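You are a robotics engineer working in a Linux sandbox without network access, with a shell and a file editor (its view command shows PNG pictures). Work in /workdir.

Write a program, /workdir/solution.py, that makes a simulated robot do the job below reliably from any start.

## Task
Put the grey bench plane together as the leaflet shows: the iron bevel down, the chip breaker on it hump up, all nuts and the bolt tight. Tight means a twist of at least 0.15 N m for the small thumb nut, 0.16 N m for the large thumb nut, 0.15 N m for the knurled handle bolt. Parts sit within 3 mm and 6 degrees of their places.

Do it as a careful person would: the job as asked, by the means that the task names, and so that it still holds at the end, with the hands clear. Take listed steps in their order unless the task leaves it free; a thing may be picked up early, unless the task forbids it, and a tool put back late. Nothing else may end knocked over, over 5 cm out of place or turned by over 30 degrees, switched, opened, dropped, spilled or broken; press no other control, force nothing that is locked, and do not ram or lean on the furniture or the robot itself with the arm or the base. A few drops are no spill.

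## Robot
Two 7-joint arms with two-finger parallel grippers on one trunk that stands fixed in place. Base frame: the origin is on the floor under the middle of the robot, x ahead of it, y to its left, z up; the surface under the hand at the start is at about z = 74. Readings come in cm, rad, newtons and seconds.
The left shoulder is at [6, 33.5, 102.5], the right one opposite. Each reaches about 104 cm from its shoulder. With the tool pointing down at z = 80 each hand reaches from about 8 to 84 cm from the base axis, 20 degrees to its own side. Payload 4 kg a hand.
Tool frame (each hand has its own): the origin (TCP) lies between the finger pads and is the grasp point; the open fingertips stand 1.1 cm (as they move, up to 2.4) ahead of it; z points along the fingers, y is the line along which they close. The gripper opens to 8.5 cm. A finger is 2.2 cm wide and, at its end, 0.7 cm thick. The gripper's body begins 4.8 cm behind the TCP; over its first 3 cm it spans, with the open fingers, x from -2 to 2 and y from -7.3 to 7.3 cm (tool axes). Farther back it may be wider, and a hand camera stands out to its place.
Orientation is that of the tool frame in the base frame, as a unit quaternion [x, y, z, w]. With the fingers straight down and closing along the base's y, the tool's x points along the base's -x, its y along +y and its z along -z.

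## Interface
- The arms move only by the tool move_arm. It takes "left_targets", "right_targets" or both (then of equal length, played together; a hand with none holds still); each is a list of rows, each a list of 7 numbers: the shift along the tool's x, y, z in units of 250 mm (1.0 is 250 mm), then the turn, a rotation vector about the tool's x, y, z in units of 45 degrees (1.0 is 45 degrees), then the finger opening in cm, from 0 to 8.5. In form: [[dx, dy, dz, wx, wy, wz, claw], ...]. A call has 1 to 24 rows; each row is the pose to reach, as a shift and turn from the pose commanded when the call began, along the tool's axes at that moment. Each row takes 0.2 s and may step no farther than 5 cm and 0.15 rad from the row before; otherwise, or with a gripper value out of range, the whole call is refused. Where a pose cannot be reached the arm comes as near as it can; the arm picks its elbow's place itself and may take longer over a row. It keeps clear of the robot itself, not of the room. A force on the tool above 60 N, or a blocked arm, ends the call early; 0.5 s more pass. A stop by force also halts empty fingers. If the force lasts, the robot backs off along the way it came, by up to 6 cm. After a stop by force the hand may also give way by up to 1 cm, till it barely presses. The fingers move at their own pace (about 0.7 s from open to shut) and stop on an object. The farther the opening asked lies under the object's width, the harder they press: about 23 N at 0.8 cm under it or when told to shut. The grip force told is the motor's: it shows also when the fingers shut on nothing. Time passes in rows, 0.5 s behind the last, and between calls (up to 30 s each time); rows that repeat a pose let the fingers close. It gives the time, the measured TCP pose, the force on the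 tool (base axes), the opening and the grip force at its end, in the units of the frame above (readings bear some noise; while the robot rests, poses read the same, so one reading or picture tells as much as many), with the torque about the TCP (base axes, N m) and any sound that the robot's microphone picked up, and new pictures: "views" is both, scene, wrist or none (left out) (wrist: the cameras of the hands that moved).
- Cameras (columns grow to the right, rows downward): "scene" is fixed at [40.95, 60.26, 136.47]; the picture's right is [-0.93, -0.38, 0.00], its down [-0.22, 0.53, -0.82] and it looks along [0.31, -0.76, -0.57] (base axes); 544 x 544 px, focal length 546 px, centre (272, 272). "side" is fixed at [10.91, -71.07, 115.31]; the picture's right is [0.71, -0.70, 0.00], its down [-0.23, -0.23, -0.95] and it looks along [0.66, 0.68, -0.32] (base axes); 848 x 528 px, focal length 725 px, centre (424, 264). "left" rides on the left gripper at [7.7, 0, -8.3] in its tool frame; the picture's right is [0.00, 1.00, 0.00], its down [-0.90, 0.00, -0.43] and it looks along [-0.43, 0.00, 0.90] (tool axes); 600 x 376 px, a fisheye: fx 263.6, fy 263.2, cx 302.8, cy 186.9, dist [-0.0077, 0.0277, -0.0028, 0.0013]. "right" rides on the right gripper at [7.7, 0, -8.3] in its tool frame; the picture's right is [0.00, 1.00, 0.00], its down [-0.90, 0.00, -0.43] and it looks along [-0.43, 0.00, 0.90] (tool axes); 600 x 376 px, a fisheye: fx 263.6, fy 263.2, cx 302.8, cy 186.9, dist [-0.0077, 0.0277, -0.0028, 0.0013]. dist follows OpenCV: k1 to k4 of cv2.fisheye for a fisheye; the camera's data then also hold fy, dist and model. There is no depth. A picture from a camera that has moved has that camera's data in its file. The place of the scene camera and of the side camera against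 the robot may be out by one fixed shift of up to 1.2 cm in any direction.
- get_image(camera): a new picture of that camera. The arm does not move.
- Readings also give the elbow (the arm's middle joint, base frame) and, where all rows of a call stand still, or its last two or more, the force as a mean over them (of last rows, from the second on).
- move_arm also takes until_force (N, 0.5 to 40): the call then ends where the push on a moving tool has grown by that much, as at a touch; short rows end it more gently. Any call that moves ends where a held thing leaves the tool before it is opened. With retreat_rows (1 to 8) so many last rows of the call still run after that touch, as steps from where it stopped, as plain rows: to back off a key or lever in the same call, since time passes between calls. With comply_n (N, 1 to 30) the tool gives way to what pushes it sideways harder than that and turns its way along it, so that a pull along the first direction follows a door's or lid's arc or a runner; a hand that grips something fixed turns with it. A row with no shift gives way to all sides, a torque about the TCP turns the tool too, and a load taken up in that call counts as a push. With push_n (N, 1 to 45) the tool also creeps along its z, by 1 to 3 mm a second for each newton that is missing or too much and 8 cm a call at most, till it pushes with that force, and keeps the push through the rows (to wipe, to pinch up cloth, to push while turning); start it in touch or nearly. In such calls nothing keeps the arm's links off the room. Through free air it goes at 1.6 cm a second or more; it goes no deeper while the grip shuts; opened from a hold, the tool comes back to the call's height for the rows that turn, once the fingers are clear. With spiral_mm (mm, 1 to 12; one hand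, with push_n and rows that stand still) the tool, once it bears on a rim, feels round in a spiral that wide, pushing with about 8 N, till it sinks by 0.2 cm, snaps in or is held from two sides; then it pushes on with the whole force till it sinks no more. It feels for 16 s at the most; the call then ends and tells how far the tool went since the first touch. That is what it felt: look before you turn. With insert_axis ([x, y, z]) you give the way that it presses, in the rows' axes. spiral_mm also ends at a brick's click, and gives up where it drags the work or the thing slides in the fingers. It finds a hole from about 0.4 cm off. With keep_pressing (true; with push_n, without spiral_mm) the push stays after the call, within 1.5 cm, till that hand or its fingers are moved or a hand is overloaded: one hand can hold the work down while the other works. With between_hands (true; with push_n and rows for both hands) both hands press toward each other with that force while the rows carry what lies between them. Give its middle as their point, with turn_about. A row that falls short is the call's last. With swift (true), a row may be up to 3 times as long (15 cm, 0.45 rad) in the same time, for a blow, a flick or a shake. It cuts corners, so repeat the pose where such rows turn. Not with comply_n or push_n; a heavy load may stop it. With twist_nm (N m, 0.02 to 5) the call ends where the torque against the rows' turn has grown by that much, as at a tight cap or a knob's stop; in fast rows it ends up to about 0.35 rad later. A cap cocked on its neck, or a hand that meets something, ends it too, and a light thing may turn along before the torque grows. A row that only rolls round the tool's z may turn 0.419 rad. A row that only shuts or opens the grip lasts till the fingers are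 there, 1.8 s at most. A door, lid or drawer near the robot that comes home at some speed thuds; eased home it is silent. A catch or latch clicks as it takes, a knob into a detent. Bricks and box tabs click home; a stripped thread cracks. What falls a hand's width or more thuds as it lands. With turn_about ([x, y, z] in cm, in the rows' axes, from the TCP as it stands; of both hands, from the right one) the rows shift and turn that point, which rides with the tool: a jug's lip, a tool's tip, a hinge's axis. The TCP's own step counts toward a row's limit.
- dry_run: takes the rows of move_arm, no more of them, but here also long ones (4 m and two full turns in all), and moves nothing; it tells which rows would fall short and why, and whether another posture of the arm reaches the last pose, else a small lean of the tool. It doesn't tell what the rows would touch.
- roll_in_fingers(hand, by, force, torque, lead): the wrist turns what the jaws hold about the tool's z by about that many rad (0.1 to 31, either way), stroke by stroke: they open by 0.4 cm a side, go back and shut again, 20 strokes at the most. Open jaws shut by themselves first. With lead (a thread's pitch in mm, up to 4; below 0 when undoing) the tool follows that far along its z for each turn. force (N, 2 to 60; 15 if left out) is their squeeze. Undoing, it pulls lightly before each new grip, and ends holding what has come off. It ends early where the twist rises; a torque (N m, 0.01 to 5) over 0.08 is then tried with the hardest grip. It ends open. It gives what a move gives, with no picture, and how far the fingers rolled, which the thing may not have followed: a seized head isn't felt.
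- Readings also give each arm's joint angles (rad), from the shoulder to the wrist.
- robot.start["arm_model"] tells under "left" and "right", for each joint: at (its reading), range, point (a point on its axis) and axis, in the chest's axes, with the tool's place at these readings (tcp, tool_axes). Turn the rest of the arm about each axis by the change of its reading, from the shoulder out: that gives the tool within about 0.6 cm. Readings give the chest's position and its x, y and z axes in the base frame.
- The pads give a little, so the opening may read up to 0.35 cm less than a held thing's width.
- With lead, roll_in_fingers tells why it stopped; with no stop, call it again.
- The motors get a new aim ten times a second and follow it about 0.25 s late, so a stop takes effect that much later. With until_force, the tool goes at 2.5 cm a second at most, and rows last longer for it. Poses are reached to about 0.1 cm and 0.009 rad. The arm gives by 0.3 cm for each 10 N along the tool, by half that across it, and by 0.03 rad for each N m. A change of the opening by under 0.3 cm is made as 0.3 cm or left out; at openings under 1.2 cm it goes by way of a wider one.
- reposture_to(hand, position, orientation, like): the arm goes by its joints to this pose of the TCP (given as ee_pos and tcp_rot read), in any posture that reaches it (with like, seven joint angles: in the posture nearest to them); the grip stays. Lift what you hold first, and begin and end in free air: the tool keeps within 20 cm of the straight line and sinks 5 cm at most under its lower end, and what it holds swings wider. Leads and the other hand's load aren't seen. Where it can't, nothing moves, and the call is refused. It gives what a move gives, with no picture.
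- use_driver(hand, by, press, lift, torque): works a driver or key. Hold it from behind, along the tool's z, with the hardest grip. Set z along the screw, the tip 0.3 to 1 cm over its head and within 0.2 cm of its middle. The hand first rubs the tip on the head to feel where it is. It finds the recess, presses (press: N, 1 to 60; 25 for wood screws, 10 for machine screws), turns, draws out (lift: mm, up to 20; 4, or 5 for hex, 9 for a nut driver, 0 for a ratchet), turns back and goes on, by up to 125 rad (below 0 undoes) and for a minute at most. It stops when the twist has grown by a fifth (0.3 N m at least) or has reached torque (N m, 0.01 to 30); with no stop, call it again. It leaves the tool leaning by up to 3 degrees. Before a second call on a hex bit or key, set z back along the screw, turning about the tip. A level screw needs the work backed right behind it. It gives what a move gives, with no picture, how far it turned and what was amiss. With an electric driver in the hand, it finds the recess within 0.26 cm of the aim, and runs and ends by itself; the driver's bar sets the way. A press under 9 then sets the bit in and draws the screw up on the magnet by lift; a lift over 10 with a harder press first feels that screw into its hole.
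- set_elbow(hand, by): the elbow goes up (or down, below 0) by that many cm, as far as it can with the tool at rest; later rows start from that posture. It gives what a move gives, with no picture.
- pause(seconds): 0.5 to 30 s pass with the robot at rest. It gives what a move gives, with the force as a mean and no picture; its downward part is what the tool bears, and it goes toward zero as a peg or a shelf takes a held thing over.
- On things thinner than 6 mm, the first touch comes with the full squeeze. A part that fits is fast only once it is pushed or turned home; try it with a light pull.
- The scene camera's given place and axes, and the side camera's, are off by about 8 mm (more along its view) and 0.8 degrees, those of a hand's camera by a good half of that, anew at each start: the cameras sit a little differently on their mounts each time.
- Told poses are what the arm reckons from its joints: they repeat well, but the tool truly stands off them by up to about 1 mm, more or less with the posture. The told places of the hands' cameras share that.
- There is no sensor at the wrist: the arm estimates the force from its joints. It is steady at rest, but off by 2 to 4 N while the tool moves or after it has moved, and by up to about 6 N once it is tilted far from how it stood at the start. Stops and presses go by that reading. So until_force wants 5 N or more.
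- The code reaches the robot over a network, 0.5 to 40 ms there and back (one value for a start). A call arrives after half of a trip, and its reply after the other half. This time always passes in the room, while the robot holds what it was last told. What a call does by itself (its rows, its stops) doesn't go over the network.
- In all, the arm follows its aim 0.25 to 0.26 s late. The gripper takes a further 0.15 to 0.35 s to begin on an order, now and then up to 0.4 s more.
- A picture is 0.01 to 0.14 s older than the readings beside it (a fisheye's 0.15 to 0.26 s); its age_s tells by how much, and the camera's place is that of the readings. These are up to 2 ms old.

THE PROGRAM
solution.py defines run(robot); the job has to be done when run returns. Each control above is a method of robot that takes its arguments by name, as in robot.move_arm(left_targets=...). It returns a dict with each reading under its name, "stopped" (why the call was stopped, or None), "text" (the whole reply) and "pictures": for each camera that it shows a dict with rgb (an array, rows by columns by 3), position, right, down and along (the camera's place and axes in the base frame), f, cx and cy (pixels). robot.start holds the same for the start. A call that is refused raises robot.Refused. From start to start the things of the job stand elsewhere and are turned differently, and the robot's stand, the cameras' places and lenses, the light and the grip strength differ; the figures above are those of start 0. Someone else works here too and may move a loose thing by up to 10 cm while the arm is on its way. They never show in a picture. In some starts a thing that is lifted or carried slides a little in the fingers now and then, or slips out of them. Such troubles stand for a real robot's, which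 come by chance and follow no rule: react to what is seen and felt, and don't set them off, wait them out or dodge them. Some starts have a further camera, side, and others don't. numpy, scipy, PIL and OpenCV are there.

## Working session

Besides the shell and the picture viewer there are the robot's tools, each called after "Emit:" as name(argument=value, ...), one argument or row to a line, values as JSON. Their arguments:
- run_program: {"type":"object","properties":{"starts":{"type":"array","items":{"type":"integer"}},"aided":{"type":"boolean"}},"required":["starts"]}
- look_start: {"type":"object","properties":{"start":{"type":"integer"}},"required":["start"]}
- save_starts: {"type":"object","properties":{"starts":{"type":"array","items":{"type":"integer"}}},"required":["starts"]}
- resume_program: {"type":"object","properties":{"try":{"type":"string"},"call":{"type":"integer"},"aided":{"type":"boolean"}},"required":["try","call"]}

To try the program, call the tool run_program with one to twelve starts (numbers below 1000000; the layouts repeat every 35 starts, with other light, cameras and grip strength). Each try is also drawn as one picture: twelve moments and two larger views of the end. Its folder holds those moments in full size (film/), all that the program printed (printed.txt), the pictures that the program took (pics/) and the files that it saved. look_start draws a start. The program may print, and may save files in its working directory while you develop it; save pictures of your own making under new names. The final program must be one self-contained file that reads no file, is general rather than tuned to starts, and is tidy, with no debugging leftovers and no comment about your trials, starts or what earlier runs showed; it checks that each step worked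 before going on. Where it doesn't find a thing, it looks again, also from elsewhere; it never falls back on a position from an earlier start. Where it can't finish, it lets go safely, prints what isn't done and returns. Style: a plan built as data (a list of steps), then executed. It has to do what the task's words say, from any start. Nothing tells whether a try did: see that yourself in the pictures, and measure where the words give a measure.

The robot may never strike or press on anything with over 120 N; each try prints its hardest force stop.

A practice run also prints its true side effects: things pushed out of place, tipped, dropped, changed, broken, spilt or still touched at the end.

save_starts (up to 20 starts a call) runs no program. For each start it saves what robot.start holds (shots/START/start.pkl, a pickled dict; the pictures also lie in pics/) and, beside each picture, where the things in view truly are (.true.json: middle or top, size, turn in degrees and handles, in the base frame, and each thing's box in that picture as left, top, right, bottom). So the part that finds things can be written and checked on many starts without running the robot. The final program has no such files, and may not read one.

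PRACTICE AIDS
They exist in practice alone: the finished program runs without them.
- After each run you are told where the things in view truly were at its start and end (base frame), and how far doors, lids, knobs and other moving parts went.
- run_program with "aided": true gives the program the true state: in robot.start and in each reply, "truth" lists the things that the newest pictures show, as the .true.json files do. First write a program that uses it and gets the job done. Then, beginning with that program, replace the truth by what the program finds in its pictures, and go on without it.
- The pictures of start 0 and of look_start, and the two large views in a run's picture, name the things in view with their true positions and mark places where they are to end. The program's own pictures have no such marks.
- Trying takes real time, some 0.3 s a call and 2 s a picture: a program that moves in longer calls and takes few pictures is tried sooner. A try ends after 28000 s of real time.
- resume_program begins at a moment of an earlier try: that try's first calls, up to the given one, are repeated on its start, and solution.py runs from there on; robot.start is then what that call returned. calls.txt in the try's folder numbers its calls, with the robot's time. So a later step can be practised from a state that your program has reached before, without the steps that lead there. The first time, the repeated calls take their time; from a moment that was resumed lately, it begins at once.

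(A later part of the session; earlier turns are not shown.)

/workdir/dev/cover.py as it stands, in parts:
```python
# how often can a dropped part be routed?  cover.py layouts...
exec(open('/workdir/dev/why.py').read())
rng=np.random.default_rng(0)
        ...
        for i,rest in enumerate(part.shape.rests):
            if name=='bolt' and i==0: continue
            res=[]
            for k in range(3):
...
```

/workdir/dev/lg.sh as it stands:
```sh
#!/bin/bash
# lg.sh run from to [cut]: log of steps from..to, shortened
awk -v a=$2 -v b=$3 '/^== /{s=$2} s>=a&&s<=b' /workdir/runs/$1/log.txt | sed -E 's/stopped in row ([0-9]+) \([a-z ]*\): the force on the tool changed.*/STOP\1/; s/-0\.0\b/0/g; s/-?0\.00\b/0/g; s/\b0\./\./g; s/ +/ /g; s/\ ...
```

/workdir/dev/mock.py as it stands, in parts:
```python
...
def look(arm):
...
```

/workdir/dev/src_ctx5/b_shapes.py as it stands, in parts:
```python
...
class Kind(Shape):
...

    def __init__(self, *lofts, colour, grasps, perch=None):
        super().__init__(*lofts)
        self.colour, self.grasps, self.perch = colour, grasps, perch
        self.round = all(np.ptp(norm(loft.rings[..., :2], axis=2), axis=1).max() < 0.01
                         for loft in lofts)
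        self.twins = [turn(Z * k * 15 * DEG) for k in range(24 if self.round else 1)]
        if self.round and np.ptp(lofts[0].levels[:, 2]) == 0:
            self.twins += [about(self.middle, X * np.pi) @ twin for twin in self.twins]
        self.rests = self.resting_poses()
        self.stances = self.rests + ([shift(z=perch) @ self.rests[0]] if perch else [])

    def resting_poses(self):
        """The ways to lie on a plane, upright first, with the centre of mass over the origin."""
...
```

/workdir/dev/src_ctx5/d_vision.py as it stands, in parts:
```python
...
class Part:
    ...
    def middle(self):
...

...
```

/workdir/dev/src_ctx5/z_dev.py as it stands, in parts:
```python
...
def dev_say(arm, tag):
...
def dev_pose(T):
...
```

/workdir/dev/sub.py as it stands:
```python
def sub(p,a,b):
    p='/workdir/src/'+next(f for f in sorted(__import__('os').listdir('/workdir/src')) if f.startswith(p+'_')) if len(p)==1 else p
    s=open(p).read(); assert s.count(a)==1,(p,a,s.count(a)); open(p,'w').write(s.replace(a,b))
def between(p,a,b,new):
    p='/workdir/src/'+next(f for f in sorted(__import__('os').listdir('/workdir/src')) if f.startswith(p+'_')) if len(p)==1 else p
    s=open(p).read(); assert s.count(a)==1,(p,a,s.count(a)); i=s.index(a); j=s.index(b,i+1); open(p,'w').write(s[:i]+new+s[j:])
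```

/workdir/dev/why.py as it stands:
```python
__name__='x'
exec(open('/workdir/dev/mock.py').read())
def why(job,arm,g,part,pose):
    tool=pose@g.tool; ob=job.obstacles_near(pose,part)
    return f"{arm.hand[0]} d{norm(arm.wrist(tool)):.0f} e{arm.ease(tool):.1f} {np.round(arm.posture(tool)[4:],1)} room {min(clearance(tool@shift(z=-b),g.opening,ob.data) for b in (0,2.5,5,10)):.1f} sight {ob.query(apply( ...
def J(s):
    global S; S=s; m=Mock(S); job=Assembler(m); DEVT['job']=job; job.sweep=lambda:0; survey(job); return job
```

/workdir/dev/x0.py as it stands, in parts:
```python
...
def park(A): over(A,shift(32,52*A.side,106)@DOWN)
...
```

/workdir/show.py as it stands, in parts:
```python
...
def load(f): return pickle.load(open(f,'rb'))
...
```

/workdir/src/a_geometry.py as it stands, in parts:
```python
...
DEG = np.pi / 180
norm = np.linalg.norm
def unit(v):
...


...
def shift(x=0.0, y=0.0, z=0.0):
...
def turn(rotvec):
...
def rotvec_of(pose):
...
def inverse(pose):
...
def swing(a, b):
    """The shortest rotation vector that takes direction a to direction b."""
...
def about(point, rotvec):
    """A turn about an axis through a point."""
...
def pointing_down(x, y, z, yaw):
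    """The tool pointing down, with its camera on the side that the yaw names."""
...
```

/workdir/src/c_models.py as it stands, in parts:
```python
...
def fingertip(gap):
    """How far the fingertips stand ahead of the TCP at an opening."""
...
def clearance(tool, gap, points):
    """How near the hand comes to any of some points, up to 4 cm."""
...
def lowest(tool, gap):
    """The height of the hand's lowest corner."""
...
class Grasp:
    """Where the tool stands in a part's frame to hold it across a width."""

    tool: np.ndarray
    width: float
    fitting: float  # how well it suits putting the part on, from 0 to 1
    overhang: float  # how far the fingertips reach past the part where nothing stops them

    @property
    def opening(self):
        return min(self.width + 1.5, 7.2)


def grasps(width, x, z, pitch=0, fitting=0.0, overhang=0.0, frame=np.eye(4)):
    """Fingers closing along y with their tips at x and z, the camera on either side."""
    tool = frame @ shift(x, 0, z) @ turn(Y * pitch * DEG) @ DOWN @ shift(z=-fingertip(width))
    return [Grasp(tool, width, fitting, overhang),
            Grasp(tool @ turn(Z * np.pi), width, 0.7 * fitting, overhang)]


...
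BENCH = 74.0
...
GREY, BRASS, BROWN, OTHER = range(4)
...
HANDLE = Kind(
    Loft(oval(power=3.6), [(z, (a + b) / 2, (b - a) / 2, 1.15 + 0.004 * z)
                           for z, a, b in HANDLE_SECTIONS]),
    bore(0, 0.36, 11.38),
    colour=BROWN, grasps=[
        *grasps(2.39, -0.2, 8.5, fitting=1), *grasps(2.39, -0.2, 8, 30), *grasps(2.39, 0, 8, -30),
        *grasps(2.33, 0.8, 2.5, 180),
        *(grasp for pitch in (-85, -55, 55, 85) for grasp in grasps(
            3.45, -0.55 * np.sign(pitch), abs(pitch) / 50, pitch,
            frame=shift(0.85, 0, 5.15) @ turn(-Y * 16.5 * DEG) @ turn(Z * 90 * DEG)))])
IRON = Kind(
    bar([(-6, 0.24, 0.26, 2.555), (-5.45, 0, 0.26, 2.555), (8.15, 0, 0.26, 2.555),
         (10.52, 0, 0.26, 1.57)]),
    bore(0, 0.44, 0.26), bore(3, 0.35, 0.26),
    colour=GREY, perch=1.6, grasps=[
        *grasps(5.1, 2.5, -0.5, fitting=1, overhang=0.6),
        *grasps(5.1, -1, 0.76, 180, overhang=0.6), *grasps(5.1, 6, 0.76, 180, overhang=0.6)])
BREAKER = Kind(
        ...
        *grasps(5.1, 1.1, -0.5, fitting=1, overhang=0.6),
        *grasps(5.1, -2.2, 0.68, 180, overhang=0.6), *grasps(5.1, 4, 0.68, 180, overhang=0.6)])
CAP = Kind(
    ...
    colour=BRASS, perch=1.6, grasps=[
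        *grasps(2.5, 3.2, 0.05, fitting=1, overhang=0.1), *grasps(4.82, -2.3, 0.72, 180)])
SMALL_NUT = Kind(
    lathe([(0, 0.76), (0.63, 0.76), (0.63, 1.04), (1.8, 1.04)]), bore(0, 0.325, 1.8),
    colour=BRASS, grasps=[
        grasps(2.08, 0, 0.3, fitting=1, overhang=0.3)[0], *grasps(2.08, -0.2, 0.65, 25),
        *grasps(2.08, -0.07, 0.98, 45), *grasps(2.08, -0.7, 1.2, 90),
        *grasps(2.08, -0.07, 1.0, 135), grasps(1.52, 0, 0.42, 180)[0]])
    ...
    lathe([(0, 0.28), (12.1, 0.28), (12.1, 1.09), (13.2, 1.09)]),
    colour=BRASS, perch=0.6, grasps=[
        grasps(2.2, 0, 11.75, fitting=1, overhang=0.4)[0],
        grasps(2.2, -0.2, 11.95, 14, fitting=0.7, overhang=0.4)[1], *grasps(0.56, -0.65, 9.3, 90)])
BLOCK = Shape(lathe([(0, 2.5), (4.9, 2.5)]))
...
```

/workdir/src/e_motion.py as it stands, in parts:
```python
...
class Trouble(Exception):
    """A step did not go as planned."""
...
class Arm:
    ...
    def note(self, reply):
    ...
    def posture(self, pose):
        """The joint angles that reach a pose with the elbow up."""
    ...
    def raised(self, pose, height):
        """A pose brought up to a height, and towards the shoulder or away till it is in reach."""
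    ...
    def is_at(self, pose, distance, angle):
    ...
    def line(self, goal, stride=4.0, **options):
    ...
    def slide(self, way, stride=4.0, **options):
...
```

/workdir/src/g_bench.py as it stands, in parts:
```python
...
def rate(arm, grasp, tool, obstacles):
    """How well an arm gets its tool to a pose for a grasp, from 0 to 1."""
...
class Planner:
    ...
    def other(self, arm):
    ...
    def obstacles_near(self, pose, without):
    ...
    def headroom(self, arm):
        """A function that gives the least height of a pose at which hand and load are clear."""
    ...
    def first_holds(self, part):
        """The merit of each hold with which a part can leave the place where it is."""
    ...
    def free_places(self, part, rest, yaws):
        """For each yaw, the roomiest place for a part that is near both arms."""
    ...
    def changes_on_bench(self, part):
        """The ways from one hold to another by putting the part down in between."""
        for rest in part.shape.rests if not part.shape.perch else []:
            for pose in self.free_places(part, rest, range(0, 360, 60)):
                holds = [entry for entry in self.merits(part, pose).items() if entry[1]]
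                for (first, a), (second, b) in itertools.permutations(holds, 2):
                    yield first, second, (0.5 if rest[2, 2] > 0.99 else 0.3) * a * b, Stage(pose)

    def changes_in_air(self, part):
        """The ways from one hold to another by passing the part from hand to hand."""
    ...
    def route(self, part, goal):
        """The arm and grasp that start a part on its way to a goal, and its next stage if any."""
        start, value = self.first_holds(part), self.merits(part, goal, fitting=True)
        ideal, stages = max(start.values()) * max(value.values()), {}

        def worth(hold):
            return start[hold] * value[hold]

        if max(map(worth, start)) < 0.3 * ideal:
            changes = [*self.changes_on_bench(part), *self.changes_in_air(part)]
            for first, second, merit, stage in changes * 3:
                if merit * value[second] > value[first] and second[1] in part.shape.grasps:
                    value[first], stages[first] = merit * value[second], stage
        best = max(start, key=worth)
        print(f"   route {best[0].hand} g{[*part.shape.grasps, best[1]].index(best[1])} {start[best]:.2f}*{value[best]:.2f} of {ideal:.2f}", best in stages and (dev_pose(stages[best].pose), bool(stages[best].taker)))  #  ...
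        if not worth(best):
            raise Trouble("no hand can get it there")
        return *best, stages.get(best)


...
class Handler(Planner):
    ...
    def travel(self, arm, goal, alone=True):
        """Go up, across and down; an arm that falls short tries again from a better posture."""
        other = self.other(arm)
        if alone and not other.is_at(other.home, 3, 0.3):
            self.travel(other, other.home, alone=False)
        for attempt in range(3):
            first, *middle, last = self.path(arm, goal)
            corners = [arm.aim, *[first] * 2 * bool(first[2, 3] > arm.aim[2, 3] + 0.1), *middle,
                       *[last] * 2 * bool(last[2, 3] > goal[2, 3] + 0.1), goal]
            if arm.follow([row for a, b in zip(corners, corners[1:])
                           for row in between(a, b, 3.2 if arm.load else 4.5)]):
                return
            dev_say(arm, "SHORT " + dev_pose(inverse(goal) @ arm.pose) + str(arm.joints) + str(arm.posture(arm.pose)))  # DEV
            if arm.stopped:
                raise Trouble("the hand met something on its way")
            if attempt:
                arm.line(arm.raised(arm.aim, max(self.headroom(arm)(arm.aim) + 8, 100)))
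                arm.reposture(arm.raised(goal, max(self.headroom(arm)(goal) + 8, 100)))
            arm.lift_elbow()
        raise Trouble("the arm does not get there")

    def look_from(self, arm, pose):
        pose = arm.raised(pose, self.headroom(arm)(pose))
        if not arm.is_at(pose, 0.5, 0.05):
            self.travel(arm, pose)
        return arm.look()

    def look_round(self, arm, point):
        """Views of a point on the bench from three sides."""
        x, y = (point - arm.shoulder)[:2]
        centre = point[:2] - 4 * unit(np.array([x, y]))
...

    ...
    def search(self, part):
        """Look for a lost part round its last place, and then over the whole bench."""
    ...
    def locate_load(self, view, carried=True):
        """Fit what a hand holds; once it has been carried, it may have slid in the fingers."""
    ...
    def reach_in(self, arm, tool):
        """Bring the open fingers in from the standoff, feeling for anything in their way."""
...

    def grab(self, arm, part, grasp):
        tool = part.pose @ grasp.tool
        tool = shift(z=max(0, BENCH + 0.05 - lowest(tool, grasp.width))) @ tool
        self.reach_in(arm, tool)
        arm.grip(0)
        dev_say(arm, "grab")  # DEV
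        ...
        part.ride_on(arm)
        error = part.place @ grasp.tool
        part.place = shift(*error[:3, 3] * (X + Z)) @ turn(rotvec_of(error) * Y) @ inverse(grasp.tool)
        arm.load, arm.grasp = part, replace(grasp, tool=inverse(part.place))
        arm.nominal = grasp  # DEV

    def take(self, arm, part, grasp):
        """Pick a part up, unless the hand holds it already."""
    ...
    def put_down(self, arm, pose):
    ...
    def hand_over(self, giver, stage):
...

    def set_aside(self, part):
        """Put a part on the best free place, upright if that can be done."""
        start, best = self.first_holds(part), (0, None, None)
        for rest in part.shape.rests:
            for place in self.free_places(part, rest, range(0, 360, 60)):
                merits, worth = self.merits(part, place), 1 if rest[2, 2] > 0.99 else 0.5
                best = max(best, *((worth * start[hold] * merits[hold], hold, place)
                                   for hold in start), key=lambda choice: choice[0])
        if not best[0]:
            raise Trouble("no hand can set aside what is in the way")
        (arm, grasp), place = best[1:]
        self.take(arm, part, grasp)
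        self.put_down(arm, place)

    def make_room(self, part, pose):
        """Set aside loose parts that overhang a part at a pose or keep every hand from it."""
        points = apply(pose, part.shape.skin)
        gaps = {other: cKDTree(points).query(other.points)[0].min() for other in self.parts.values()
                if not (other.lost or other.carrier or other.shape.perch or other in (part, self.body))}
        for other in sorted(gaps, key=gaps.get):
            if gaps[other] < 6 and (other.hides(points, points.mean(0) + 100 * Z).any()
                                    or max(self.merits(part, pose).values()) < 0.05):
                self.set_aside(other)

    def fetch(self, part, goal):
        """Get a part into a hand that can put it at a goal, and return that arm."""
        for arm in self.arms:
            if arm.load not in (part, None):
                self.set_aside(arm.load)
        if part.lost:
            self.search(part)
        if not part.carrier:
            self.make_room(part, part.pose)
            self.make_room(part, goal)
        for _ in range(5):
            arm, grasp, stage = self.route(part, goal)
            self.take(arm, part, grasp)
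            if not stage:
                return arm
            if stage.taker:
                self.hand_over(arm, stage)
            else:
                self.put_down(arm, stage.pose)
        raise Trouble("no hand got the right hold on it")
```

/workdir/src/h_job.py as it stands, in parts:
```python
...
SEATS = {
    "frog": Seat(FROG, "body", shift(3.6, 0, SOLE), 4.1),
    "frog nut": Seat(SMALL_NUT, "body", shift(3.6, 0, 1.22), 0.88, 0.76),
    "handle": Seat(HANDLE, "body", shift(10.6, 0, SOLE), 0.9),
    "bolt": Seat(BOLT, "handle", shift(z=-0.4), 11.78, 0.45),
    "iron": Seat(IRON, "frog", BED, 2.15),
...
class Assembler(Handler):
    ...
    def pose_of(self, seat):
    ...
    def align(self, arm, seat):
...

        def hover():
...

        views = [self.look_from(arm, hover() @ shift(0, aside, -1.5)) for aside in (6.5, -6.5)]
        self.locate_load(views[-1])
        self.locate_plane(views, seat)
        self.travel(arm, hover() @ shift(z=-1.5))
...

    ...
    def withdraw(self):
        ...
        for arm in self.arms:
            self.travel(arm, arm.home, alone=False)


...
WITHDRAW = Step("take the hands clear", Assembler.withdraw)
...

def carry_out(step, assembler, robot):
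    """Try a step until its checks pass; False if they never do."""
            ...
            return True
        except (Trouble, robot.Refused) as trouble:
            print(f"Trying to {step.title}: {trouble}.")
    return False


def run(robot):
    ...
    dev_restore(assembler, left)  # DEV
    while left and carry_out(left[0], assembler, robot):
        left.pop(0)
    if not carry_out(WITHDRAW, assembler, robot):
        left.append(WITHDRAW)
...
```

```bash
cd /workdir; dev/lg.sh 028_start46 3 3 130 | grep -v locate | sed -n 7,20p; dev/lg.sh 028_start42 5 6 140 | grep -v " locate " | head -50; python3 - <<'E'
import cv2,numpy as np
ims=[cv2.resize(cv2.imread(f'/workdir/runs/{r}'),None,fx=.6,fy=.6) for r in ('028_start48/o041.jpg','028_start40/o041.jpg')]
cv2.imwrite('/tmp/a.png',np.hstack(ims))
E
```

```text
 VARIANT breaker .1 0
 388s touch [.02 -.07 .23|.1 -.1 .1] tip 73.97 F [1.5 -1.5 2.5] gap 5.77 .1 STOP13
 389s backed [-.12 -.05 .16|.1 -.1 .1] F [1.5 -.6 2.2] gap 5.77 .1
 390s closed [-.09 -.04 .13|0 -.1 .1] tip 73.93 F [1.9 -.8 2.3] gap 5.07 24.6
 393s v59 breaker load .07 [.05 -.02 -.13|.1 .2 -.1] s=.86 err [.01 .05 .04] tilt 0 yaw -91.0
 393s lifted F [.8 -.4 -1.4] gap 5.07 23.7
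 401s v60 breaker load .04 [.01 -.02 -.12|.1 .1 -.1] s=.89 err [.01 .1 .01] tilt 45 yaw -91.0
 404s v61 breaker load .06 [.07 -.04 -.12|.0 -.1 -.1] s=.92 err [.05 .04 .04] tilt 0 yaw -91.0
 404s HELD F [.5 -.5 -1.2] gap 5.07 23.5
 407s v62 breaker load .03 [.06 -.02 -.11|.0 0 -.1] s=.90 err [.03 .04 .01] tilt 0 yaw -91.0
 409s put down [-.07 .03 -.11|0 .1 .1] F [.3 -.6 3.6] gap 5.07 23.6
 VARIANT breaker .0 0
 422s touch [-.02 .05 .24|-.1 .1 .2] tip 73.95 F [.2 1. 1.3] gap 5.69 .4 STOP14
 423s backed [-.02 .05 .24|-.1 .1 .2] F [.1 .9 1.] gap 5.69 .1
== 5 rest large nut 1 t=371 call=198 real=634
 route right g2 .95*.22 of .96 ('[53.79 .63 98.78|-33.5 99.5 -146.2]', True)
 404s grab F [-.4 -.3 .2] gap 3.16 43.6
 405s v57 large nut load .05 [-.03 -.04 .05|.0 -.4 .0] s=.72 err [-.07 -.04 .01] tilt 1 yaw 82.0
 412s v58 large nut load .03 [-.05 -.07 .05|.0 -.3 .0] s=.74 err [. .1 .05] tilt 72 yaw 19.0
 420s grab F [-1.2 -.8 -2.5] gap 3.13 43.3
 424s v59 large nut load .10 [-.08 -.02 .07|.0 -.4 0] s=.72 err [.03 .11 .02] tilt 72 yaw 19.0
 route left g10 1.00*.94 of .98 False
 SLID? .82 .12
 437s v60 large nut load .12 [0 0 .17|.1 -1.0 -.1] s=.84 err [-.05 -.04 -.1] tilt 179 yaw 144.0
 439s put down [.02 .07 -.08|-.2 .0 .3] F [-2.1 -2.1 .1] gap 3.13 43.7
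 POSED large nut 1
 route right g9 .98*.07 of .39 ('[54.00 -.70 99.00|-90.0 .0 0]', True)
 471s grab F [-1. .7 .6] gap 1.49 43.6
 472s v63 large nut load .03 [-.03 -.01 .02|0 .3 .0] s=.71 err [-.04 -.1 -.01] tilt 180 yaw 144.0
 482s v64 large nut load .05 [-.02 .04 .02|0 .6 .0] s=.73 err [.04 .03 .05] tilt 90 yaw .0
 491s grab F [-2. -2.2 -4.2] gap 3.16 44.0
 495s v65 large nut load .04 [0 0 .06|.0 -.7 0] s=.86 err [.08 .03 .07] tilt 90 yaw .0
 route left g10 1.00*.47 of .47 False
 497s v66 large nut load .02 [.03 .02 .06|.1 -.9 0] s=.85 err [.09 -.01 .09] tilt 90 yaw .0
Trying RECOVERED large nut 497
 514s v67 large nut load .04 [.04 .04 .06|.1 -.3 0] s=.83 err [-.07 .05 -.08] tilt 1 yaw -69.0
 516s put down [.02 -.02 -.05|.4 .0 0] F [.2 .7 1.1] gap 3.16 43.8
== 6 rest frog 2 t=518 call=266 real=776
 route left g0 .99*.24 of .98 ('[58.17 -2.46 96.54|-45.0 .0 0]', True)
 543s grab F [1.3 -.2 .4] gap 5.21 44.0
 544s v70 frog load .05 [-.05 .01 -.04|-.2 .3 -.3] s=.85 err [-.03 .11 -.12] tilt 45 yaw -60.0
 551s v71 frog load .06 [-.04 -.04 -.05|-.1 -.2 -.3] s=.82 err [-.11 -. -.08] tilt 60 yaw 35.0
 560s grab F [-.3 1.3 2.7] gap .81 43.4
 564s v72 frog load .09 [-.03 -.07 0|.0 .2 .0] s=.75 err [-.13 .1 .02] tilt 60 yaw 35.0
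 route right g18 1.00*.99 of .99 False
 573s v73 frog load .12 [-.06 .04 0|.1 .6 -.1] s=.89 err [-.12 -.03 -.12] tilt 91 yaw 45.0
 575s put down [.07 0 -.02|.4 .3 -.3] F [. -.2 .1] gap .81 43.7
 POSED frog 2
 route right g10 .99*.07 of .29 ('[58.17 -2.46 96.54|-45.0 .0 0]', True)
 600s grab F [.9 .2 2.7] gap .81 43.4
 600s v76 frog load .05 [-.01 .05 -.01|.1 -.1 0] s=.86 err [-.07 -.03 -.07] tilt 90 yaw 45.0
 606s v77 frog load .12 [-.05 -.05 -.01|.1 .4 .1] s=.70 err [-.18 .12 .] tilt 61 yaw 35.0
 615s grab F [-1.1 -1.3 -1.9] gap 5.21 43.8
 619s v78 frog load .12 [.08 -.04 .07|-.1 .9 .1] s=.79 err [.01 .12 .04] tilt 61 yaw 35.0
 route left g18 1.00*.40 of .40 False
 621s v79 frog load .02 [.07 -.04 .08|-.2 .9 .0] s=.76 err [-.01 .16 -.03] tilt 61 yaw 35.0
Trying RECOVERED frog 621
 640s v80 frog load .08 [.06 .02 .09|-.4 1.2 0] s=.76 err [-.06 -.03 .] tilt 44 yaw -60.0
 642s put down [.04 -.05 -.16|.3 .6 -.2] F [.4 1.2 .] gap 5.21 43.9
```

View /tmp/a.png

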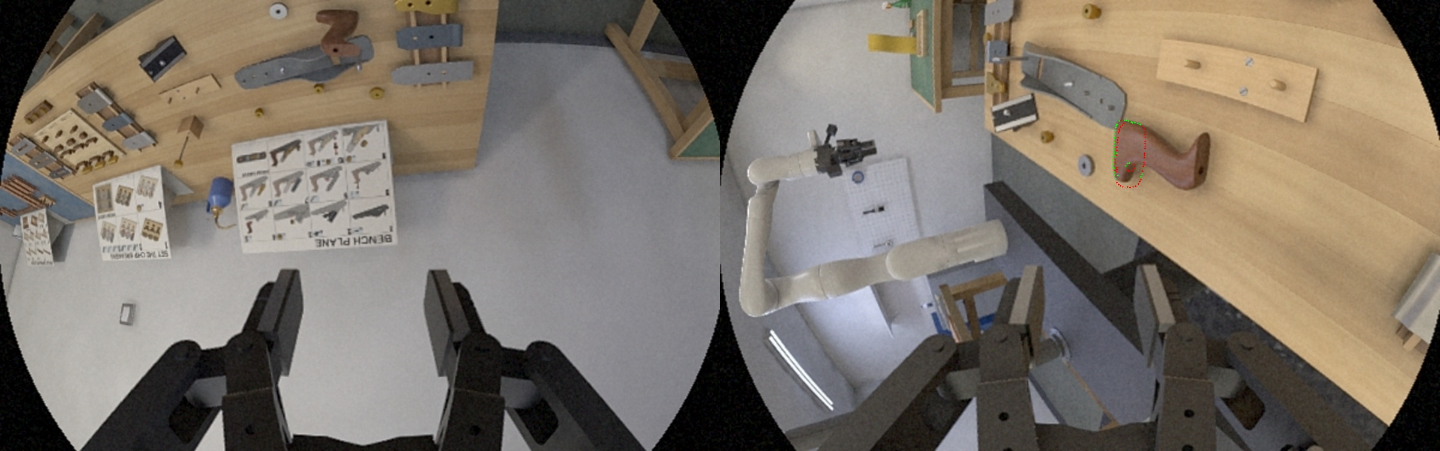

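```bash
cd /workdir && cat > /tmp/e.py <<'E'
exec(open('/workdir/dev/sub.py').read())
sub('g','''        other = self.other(arm)
        if alone and not other.is_at(other.home, 3, 0.3):
            self.travel(other, other.home, alone=False)
        for attempt''','''        if alone:
            self.park(self.other(arm))
        for attempt''')
sub('g','''    def look_from(self, arm, pose):
''','''    def park(self, arm):
        if not arm.is_at(arm.home, 3, 0.3):
            self.travel(arm, arm.home, alone=False)

    def look_from(self, arm, pose):
        self.park(self.other(arm))
''')
sub('h','''            self.travel(arm, arm.home, alone=False)''','''            self.park(arm)''')
sub('g','''    def grab(self, arm, part, grasp):
        tool = part.pose @ grasp.tool
        tool = shift(z=max(0, BENCH + 0.05 - lowest(tool, grasp.width))) @ tool
        self.reach_in(arm, tool)
''','''    def touch_down(self, arm, gap):
        """Feel for the bench, and stand so that the fingertips just meet it at an opening."""
        arm.slide(-0.8 * Z, 0.1, until_force=6)
        arm.slide((0.08 + lowest(arm.aim, arm.gap) - lowest(arm.aim, gap)) * Z, touching=True)

    def grab(self, arm, part, grasp):
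        tool = part.pose @ grasp.tool
        lift = max(0, BENCH + 0.05 - lowest(tool, grasp.width))
        tool = shift(z=lift) @ tool
        self.reach_in(arm, tool)
        if lift > 0.3:
            self.touch_down(arm, grasp.width)
''')
sub('g','''        for rest in part.shape.rests if not part.shape.perch else []:
            for pose in self.free_places(part, rest, range(0, 360, 60)):
                holds''','''        for rest in part.shape.rests:
            for pose in self.free_places(part, rest, range(0, 360, 60)):
                holds''')
sub('g','''        if not worth(best):
            raise Trouble("no hand can get it there")
        return *best, stages.get(best)
''','''        return (*best, stages.get(best)) if worth(best) else None

    def openings(self, part):
        """The shifts along the bench that would leave a part more room, the best ones first."""
        obstacles, points = self.obstacles_near(part.pose, part), part.points[::3]
        clutter = cKDTree(np.r_[self.taken, obstacles.data[:, :2]])
        least, found = min(0.5, obstacles.query(points)[0].min()) - 0.15, []

        def room(way):
            gaps = clutter.query((points + way)[:, :2])[0].clip(0, 5)
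            return gaps.min() + gaps.mean() - 0.1 * norm(way)

        for angle in np.arange(0, 360, 15) * DEG:
            ways = np.outer(np.arange(0.5, 14, 0.5), (np.cos(angle), np.sin(angle), 0))
            free = itertools.takewhile(
                lambda way: obstacles.query(points + way)[0].min() > least, ways)
            found.append(max([0 * X, *free], key=room))
        return sorted((way for way in found if norm(way) > 1), key=room, reverse=True)

    def pushes(self, part, way):
        """The merit, arm and starting pose of each way to push a part with the fingers shut."""
        obstacles, points = self.obstacles_near(part.pose, part), part.points
        heading = np.arctan2(way[1], way[0])
        for yaw, lean_x, lean_y in itertools.product(range(4), (0, -0.4, 0.4), (0, -0.5, 0.5)):
            tool = pointing_down(*points.mean(0), heading + yaw * np.pi / 2)
            tool = tool @ turn([lean_x, lean_y, 0]) @ shift(z=-fingertip(0))
            tool = shift(z=max(BENCH + 0.1, points[:, 2].min()) - lowest(tool, 0)) @ tool
            while clearance(tool, 0, points) < 0.4:
                tool = shift(*-0.3 * unit(way)) @ tool
            for arm in self.arms:
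                merit = min(rate(arm, SHUT, shift(*way * share) @ tool, obstacles)
                            for share in np.linspace(0, 1, 2 + int(norm(way) / 2)))
                yield merit * np.cos(lean_x) * np.cos(lean_y), arm, tool
''')
between('g','    def set_aside(self','    def make_room(self','''    def set_aside(self, part):
        """Put a part on the best free place: upright, or in another rest, or else as it is."""
        start, best = self.first_holds(part), (0, None, None)
        as_it_is = shift(*-part.middle[:2], -part.points[:, 2].min()) @ part.pose
        for rest in [*part.shape.rests, as_it_is]:
            worth = 0.05 if rest is as_it_is else 1 if rest[2, 2] > 0.99 else 0.5
            for place in self.free_places(part, rest, range(0, 360, 60)):
                merits = self.merits(part, place)
                best = max(best, *((worth * start[hold] * merits[hold], hold, place)
                                   for hold in start), key=lambda choice: choice[0])
        if not best[0]:
            raise Trouble("no hand can set aside what is in the way")
        (arm, grasp), place = best[1:]
        self.take(arm, part, grasp)
        self.put_down(arm, place)

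    def shove(self, part):
        """Push a part that no hand can take out to where there is more room."""
        for way in self.openings(part):
            merit, arm, tool = max(self.pushes(part, way), key=lambda push: push[0])
            print("   shove", way, round(merit, 2), dev_pose(tool))  # DEV
            if merit > 0.05:
                arm.claw = 0
                self.travel(arm, tool @ self.STANDOFF)
                self.reach_in(arm, tool)
                if lowest(tool, 0) < BENCH + 0.3:
                    self.touch_down(arm, 0)
                arm.slide(way, 0.5, until_force=10)
                dev_say(arm, "shoved " + dev_pose(arm.pose))  # DEV
                part.pose, part.lost = shift(*way) @ part.pose, True
                arm.line(shift(*-0.4 * unit(way)) @ arm.aim @ self.STANDOFF, 2.0)
                return
        part.lost = True
        raise Trouble("no hand can get at it")

''')
between('g','    def fetch(self','        raise Trouble("no hand got the right hold','''    def fetch(self, part, goal):
        """Get a part into a hand that can put it at a goal, and return that arm."""
        for arm in self.arms:
            if arm.load not in (part, None):
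                self.set_aside(arm.load)
        for _ in range(7):
            if part.lost:
                self.search(part)
            if not part.carrier:
                self.make_room(part, part.pose)
                self.make_room(part, goal)
            route = self.route(part, goal)
            if not route:
                (self.set_aside if part.carrier else self.shove)(part)
                continue
            arm, grasp, stage = route
            self.take(arm, part, grasp)
            if not stage:
                return arm
            if stage.taker:
                self.hand_over(arm, stage)
            else:
                self.put_down(arm, stage.pose)
''')
sub('g','''        ideal, stages = max(start.values()) * max(value.values()), {}
''','''        ideal, stages = max(start.values()) * max(value.values()), {}
        if not (part.carrier or any(value.values())):
            raise Trouble("no hand can get to its place")
''')
sub('g','''                                    or max(self.merits(part, pose).values()) < 0.05):
                self.set_aside(other)
''','''                                    or max(self.merits(part, pose).values()) < 0.05):
                with contextlib.suppress(Trouble):
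                    self.set_aside(other)
''')
sub('c','''def grasps(width, x, z''','''SHUT = Grasp(np.eye(4), 0, 0, 0)


def grasps(width, x, z''')
sub('c','''        *grasps(5.1, -1, 0.76, 180, overhang=0.6), *grasps(5.1, 6, 0.76, 180, overhang=0.6)])''','''        *(grasp for x in (-3.5, -1, 6.3) for z, pitch in [(-0.5, 0), (0.76, 180)]
          for grasp in grasps(5.1, x, z, pitch, overhang=0.6))])''')
sub('c','''        *grasps(5.1, -2.2, 0.68, 180, overhang=0.6), *grasps(5.1, 4, 0.68, 180, overhang=0.6)])''','''        *(grasp for x in (-2.7, 3.9) for z, pitch in [(-0.5, 0), (0.68, 180)]
          for grasp in grasps(5.1, x, z, pitch, overhang=0.6))])''')
sub('c','''*grasps(2.5, 3.2, 0.05, fitting=1, overhang=0.1), *grasps(4.82, -2.3, 0.72, 180)])''','''*grasps(2.5, 3.2, 0.05, fitting=1, overhang=0.1), *grasps(4.82, -2.3, 0.72, 180),
        *grasps(4.82, -2.3, 0.1, overhang=0.1)])''')
sub('c','''[1], *grasps(0.56, -0.65, 9.3, 90)])''','''[1],
        *(grasp for z in (9.3, 6.5, 3.5) for grasp in grasps(0.56, -0.65, z, 90, overhang=0.3)),
        *grasps(2.2, -0.9, 12.9, 90)])''')
sub('b','''        self.rests = self.resting_poses()
        self.stances = self.rests + ([shift(z=perch) @ self.rests[0]] if perch else [])
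''','''        upright, *others = self.resting_poses()
        self.rests = [upright] * stands + others
        self.stances = self.rests + ([shift(z=perch) @ upright] if perch else [])
''')
sub('b','colour, grasps, perch=None):','colour, grasps, perch=None, stands=True):')
sub('c','colour=BRASS, perch=0.6, grasps=[','colour=BRASS, perch=0.6, stands=False, grasps=[')
sub('/workdir/dev/cover.py',"            if name=='bolt' and i==0: continue\n","")
E
python3 /tmp/e.py; cat > /tmp/t.py <<'E'
exec(open('/workdir/dev/why.py').read())
job=J(19); p=job.parts['handle']; print(dev_pose(p.pose))
for g in HANDLE.grasps[:6]: print(why(job,job.arms[0],g,p,p.pose))
f=job.fixtures; m=norm(f[:,:2]-p.middle[:2],axis=1)<7; print(f[m].min(0),f[m].max(0)) if m.any() else 0
print([(n,q.middle) for n,q in job.parts.items() if norm(q.middle-p.middle)<15])
job=J(27); p=job.parts['frog nut']; print(dev_pose(p.pose)); print([(n,q.middle) for n,q in job.parts.items() if norm(q.middle-p.middle)<15])
print(max(job.merits(p,p.pose).values()))
job=J(5); p=job.parts['iron']; print([(a[1] in IRON.grasps and IRON.grasps.index(a[1]),IRON.grasps.index(b[1]),round(m,2)) for a,b,m,s in job.changes_in_air(p) if IRON.grasps.index(b[1])<2])
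E
OMP_NUM_THREADS=1 python3 /tmp/t.py; python3 -c "
import cv2,numpy as np
a=[cv2.imread(f'/workdir/shots/{s}/pics/000_right.png') for s in (19,27)]
cv2.imwrite('/tmp/a.png',np.hstack([cv2.resize(i[:240],None,fx=1.4,fy=1.4,interpolation=cv2.INTER_CUBIC) for i in a]))"; ls shots/19/pics
```

```text
[76.72 -48.50 74.00|-0.0 -0.0 -103.0]
r d74 e-0.3 [-0.   1.8 -1.6] room 3.3 sight 6.2
r d74 e-0.3 [-0.   1.8  1.6] room 3.3 sight 8.7
r d75 e-0.5 [-0.5  1.8 -1.4] room 0.6 sight 4.2
r d75 e-0.5 [-0.5  1.8  1.7] room 0.6 sight 7.5
r d75 e-0.7 [ 0.5  1.8 -1.7] room 3.4 sight 7.0
r d75 e-0.7 [0.5 1.8 1.4] room 3.4 sight 8.6
[ 78.  -55.2  74.4] [ 82.4 -50.8  80.8]
[('handle', array([ 76.711, -48.553,  79.69 ])), ('bolt', array([ 66. , -38.5,  81.2]))]
[75.10 4.90 74.00|0.0 0.0 0.0]
[('frog nut', array([75.1,  4.9, 74.9])), ('knob nut', array([69.4,  2.2, 74.9]))]
0.9483134765804266
[(4, 0, np.float64(0.24)), (5, 0, np.float64(0.24)), (8, 0, np.float64(0.23)), (9, 0, np.float64(0.24)), (12, 0, np.float64(0.23)), (13, 0, np.float64(0.24)), (4, 1, np.float64(0.23)), (5, 1, np.float64(0.23)), (8, 1, np.float64(0.23)), (9, 1, np.float64(0.23)), (12, 1, np.float64(0.23)), (13, 1, np.float64(0.24)), (4, 0, np.float64(0.24)), (4, 1, np.float64(0.23)), (5, 0, np.float64(0.24)), (5, 1, np.float64(0.23)), (8, 0, np.float64(0.23)), (8, 1, np.float64(0.23)), (9, 0, np.float64(0.24)), (9, 1, np.float64(0.23)), (12, 0, np.float64(0.23)), (12, 1, np.float64(0.23)), (13, 0, np.float64(0.24)), (13, 1, np.float64(0.23))]
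000_left.json
000_left.png
000_left.true.json
000_right.json
000_right.png
000_right.true.json
000_scene.json
000_scene.png
000_scene.true.json
000_side.json
000_side.png
000_side.true.json
```

View /tmp/a.png

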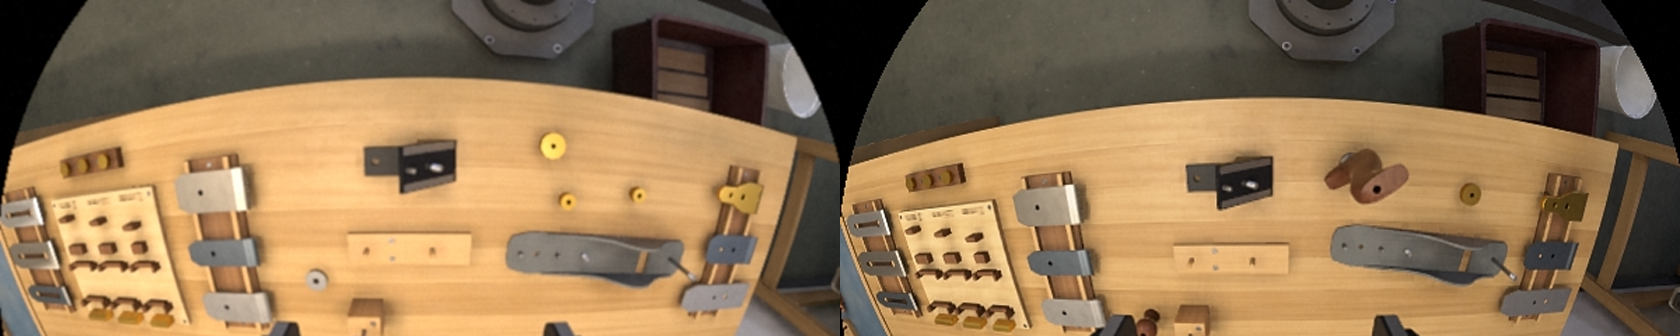

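```bash
cd /workdir && cat > /tmp/e.py <<'E'
exec(open('/workdir/dev/sub.py').read())
sub('c','''    overhang: float  # how far the fingertips reach past the part where nothing stops them

''','''    overhang: float  # how far the fingertips reach past the part where nothing stops them
    lean: float = 0.0  # how far the closing fingers tip the part

    def leaning(self, angle):
        tool = self.tool @ about((0, 0, fingertip(self.width) - 1.4), X * angle)
        return replace(self, tool=tool, fitting=0.0, lean=self.lean + angle)

''')
sub('c','''        *grasps(2.33, 0.8, 2.5, 180),
''','''        *grasps(2.33, 0.8, 2.5, 180),
        *(grasp.leaning(lean * DEG) for grasp in grasps(2.39, -0.2, 8.5) for lean in (-8, 8)),
''')
sub('g','''        error = part.place @ grasp.tool
        part.place = shift(*error[:3, 3] * (X + Z)) @ turn(rotvec_of(error) * Y) @ inverse(grasp.tool)
''','''        error, square = part.place @ grasp.tool, grasp.leaning(-grasp.lean).tool
        part.place = shift(*error[:3, 3] * (X + Z)) @ turn(rotvec_of(error) * Y) @ inverse(square)
''')
sub('h','''        views = [self.look_from(arm, hover() @ shift(0, aside, -1.5)) for aside in (6.5, -6.5)]
        self.locate_load(views[-1])
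''','''        near, far = sorted((hover() @ shift(0, aside, -1.5) for aside in (6.5, -6.5)),
                           key=lambda pose: norm((pose - arm.pose)[:3, 3]))
        if not arm.is_at(near, 15, np.pi):
            level = about(near[:3, 3], swing(self.pose_of(seat)[:3, 2], Z)) @ near
            self.travel(arm, arm.raised(level, self.headroom(arm)(level)))
        views = [self.look_from(arm, near), self.look_from(arm, far)]
        if self.locate_load(views[-1]) < 0.3:
            self.set_aside(part)
            part.lost = True
            raise Trouble("it does not sit right in the fingers")
''')
sub('h','''        except (Trouble, robot.Refused) as trouble:
''','''        except Exception as trouble:
            isinstance(trouble, Trouble) or traceback.print_exc(file=sys.stdout)  # DEV
''')
sub('h','def carry_out(step, assembler, robot):','def carry_out(step, assembler):')
sub('h','carry_out(left[0], assembler, robot)','carry_out(left[0], assembler)')
sub('h','carry_out(WITHDRAW, assembler, robot)','carry_out(WITHDRAW, assembler)')
between('g','    def look_from(self','    def look_round(self','''    def hover_at(self, arm, pose):
        """Go to a pose, or as far above it as it takes to stay clear."""
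        self.park(self.other(arm))
        pose = arm.raised(pose, self.headroom(arm)(pose))
        if not arm.is_at(pose, 0.5, 0.05):
            self.travel(arm, pose)

    def look_from(self, arm, pose):
        self.hover_at(arm, pose)
        return arm.look()

''')
sub('h','''            level = about(near[:3, 3], swing(self.pose_of(seat)[:3, 2], Z)) @ near
            self.travel(arm, arm.raised(level, self.headroom(arm)(level)))
''','''            self.hover_at(arm, about(near[:3, 3], swing(self.pose_of(seat)[:3, 2], Z)) @ near)
''')
E
python3 /tmp/e.py; (OMP_NUM_THREADS=1 python3 dev/mock.py 19 & OMP_NUM_THREADS=1 python3 dev/mock.py 27; wait)
```

```text
27  26s sim 179 pics 37 ease 0.1 L0:0.3 R0:0.0 arcs [] Traceback (most recent call last): Trying to start a small thumb nut on the frog's stud: 'V' object has no attribute 'project'.
19  47s sim 815 pics 101 ease 0.0 R0:0.3 L0:0.9 R9:0.4> R0:1.0 R0:0.9 L0:0.7 L0:0.5 L0:0.2 L0:0.6 R0:0.2 R0:0.5 L0:0.5 arcs [0.9, 2.3, 1.6, 2.3]
```

```bash
cd /workdir && grep -A6 "== 4" /tmp/mock27.txt | head -8; cat > /tmp/t.py <<'E'
exec(open('/workdir/dev/why.py').read())
job=J(27); p=job.parts['frog nut']; f=job.parts['frog']; f.carrier,f.place=job.body,SEATS['frog'].place
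print({(a.hand[0],SMALL_NUT.grasps.index(g)):round(m,2) for (a,g),m in job.merits(p,p.pose).items() if m})
print({(a.hand[0],SMALL_NUT.grasps.index(g)):round(m,2) for (a,g),m in job.merits(p,job.pose_of(SEATS['frog nut']),True).items() if m})
for q in job.free_places(p,SMALL_NUT.rests[0],[0]):
    print(dev_pose(q),{(a.hand[0],SMALL_NUT.grasps.index(g)):round(m,2) for (a,g),m in job.merits(p,q).items() if m})
print({n:np.round(q.middle) for n,q in job.parts.items()})
for a in job.arms:
  for t in SMALL_NUT.twins[::6]: print(why(job,a,SMALL_NUT.grasps[0],p,job.pose_of(SEATS['frog nut'])@t))
E
OMP_NUM_THREADS=1 python3 /tmp/t.py | sed 's/np.float64//g'
```

```text
== 4 start a small thumb nut on the frog's stud t=0 call=0 real=16
   route right g0 0.00*0.86 of 0.84 False
   shove [-2.     3.464  0.   ] 0.8 [75.54 1.68 76.85|-161.9 -43.4 -41.3]
   86s shoved [73.54 5.15 76.13|-161.9 -43.4 -41.3] F [0. 0. 0.] gap 0.0 0.0 
Traceback (most recent call last):
  File "/workdir/src/h_job.py", line 369, in carry_out
    step.action(assembler, *step.arguments)
--
{('r', 1): (0.81), ('r', 2): (0.95), ('r', 3): (0.89), ('r', 4): (0.89), ('l', 1): (0.91), ('l', 2): (0.95), ('l', 3): (0.91), ('l', 4): (0.89)}
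{('r', 0): (0.86), ('l', 0): (0.89)}
[40.50 1.50 74.00|0.0 -0.0 0.0] {('r', 1): (0.99), ('r', 2): (0.9), ('r', 3): (0.98), ('r', 4): (0.63), ('l', 1): (0.98), ('l', 2): (0.88), ('l', 3): (0.98), ('l', 4): (0.45)}
{'body': array([55.,  6., 78.]), 'frog': array([55.,  7., 78.]), 'frog nut': array([75.,  5., 75.]), 'handle': array([43., -7., 80.]), 'bolt': array([ 66., -28.,  81.]), 'iron': array([64., 30., 76.]), 'breaker': array([55., 30., 76.]), 'cap': array([46., 30., 76.]), 'large nut': array([46., 11., 75.]), 'ring': array([43., -7., 74.]), 'knob': array([ 66., -36.,  77.]), 'knob nut': array([69.,  2., 75.])}
r d61 e0.8 [-0.   1.  -2.3] room 0.5 sight 3.7
r d61 e1.0 [ 0.   1.  -0.7] room 0.0 sight 3.4
r d61 e1.0 [0.  1.  0.9] room 0.5 sight 0.2
r d61 e0.6 [-0.   1.   2.4] room 0.0 sight 3.4
l d57 e1.0 [-0.   0.9  1.1] room 0.5 sight 3.7
l d57 e1.0 [-0.   0.9 -0.5] room 0.0 sight 3.4
l d57 e1.0 [ 0.   0.9 -2. ] room 0.5 sight 0.2
l d57 e0.2 [0.  0.9 2.7] room 0.0 sight 3.4
```

```bash
cd /workdir && cat > /tmp/t.py <<'E'
exec(open('/workdir/dev/why.py').read())
job=J(27); p=job.parts['frog nut']
for x in (40.5,43,46.5,50,55):
  for y in (1.5,20,33):
    print(x,y,why(job,job.arms[1],SMALL_NUT.grasps[0],p,shift(x,y,74)))
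print(job.arms[1].shoulder)
import glob
for f in sorted(glob.glob('runs/028_start4[08]/v0[34]*.pkl'))[::3]:
    pic,r,h=pickle.load(open(f,'rb'))[:3]; a=next(a for a in job.arms if a.hand==h); a.note({**r,'text':''}); print(h,dev_pose(a.pose),a.joints,a.posture(a.pose)[4:])
E
OMP_NUM_THREADS=1 python3 /tmp/t.py | sed 's/np.float64//g'
```

```text
40.5 1.5 l d47 e1.0 [-0.   0.6 -0.7] room 0.0 sight 5.4
40.5 20 l d37 e1.0 [-0.   0.4 -0.4] room 2.9 sight 5.4
40.5 33 l d35 e0.7 [-0.   0.3  0. ] room 0.0 sight 1.6
43 1.5 l d48 e1.0 [-0.   0.6 -0.7] room 0.0 sight 6.3
43 20 l d39 e1.0 [-0.   0.4 -0.3] room 2.0 sight 4.8
43 33 l d37 e1.0 [-0.   0.4  0. ] room 0.0 sight 1.5
46.5 1.5 l d51 e1.0 [-0.   0.7 -0.7] room 0.5 sight 3.9
46.5 20 l d42 e1.0 [-0.   0.5 -0.3] room 1.4 sight 4.2
46.5 33 l d40 e1.0 [-0.   0.5  0. ] room 0.0 sight 1.5
50 1.5 l d54 e1.0 [-0.   0.8 -0.6] room 0.3 sight 2.8
50 20 l d46 e1.0 [-0.   0.6 -0.3] room 1.8 sight 1.9
50 33 l d44 e1.0 [-0.   0.5  0. ] room 0.0 sight 2.1
55 1.5 l d58 e1.0 [-0.   0.9 -0.6] room 0.0 sight 2.7
55 20 l d51 e1.0 [-0.   0.7 -0.3] room 0.0 sight 1.9
55 33 l d49 e1.0 [-0.   0.7  0. ] room 0.0 sight 2.0
[  6.35  32.62 102.48]
right [41.56 15.97 86.84|155.1 89.8 -0.5] [ 0.593  1.021 -0.88   1.087  0.747  1.344 -0.323] [0.011 1.198 0.095]
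left [41.48 15.89 85.00|155.8 89.8 -0.2] [ 0.161  0.508 -0.391  1.96   0.281  0.723 -1.763] [-0.006  0.691 -1.482]
right [36.68 -9.64 98.03|-86.2 -158.0 -0.4] [-0.223  0.85  -1.646  1.765  0.852  1.496  0.6  ] [-0.002  1.1    1.486]
right [44.40 -21.88 79.60|127.3 -127.3 0.0] [-0.051  0.654 -0.471  1.984  0.497  0.616 -2.321] [ 0.     0.556 -1.864]
right [42.98 -20.20 98.00|-151.9 96.5 -0.2] [-0.33   0.405 -0.913  1.751  0.349  1.155 -1.819] [ 0.002  1.106 -1.478]
right [38.79 -24.03 85.55|-98.5 113.9 30.6] [-0.991  0.756 -1.037  2.248  0.061  0.419 -1.662] [-0.99   0.747 -0.593]
right [43.77 -16.32 83.41|-95.6 -82.8 -33.4] [-0.909  1.77  -1.677  1.861  0.946  1.093  0.641] [-0.996  1.172  2.411]
left [46.33 4.64 78.84|173.9 -45.9 0.5] [ 0.319  0.808 -0.475  1.667  0.49   0.782 -0.506] [ 0.     0.7   -0.095]
left [46.54 4.59 80.80|173.7 -46.8 0.2] [ 0.298  0.784 -0.508  1.646  0.478  0.836 -0.48 ] [-0.002  0.757 -0.081]
left [46.50 4.66 78.63|-173.7 46.8 0.2] [ 0.316  0.819 -0.48   1.655  0.494  0.796 -0.494] [ 0.002  0.712 -0.085]
left [45.38 9.83 98.02|-160.0 -82.2 -0.0] [ 1.148  0.532  0.974  1.581 -0.454  1.274 -1.052] [ 0.001  1.171 -1.479]
left [42.38 6.76 93.00|171.0 -56.0 0.0] [ 1.307  0.634  1.098  1.705 -0.606  1.189  0.585] [-0.002  1.01   0.013]
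left [31.14 11.74 124.89|80.8 -160.4 -0.5] [ 1.789  0.209  1.478  1.134 -0.227  1.988  1.805] [-0.003  1.95   1.51 ]
right [37.60 11.14 124.81|16.9 140.1 -3.7] [ 1.061  0.536 -0.604  0.78   1.028  1.894  1.641] [0.694 1.769 1.766]
```

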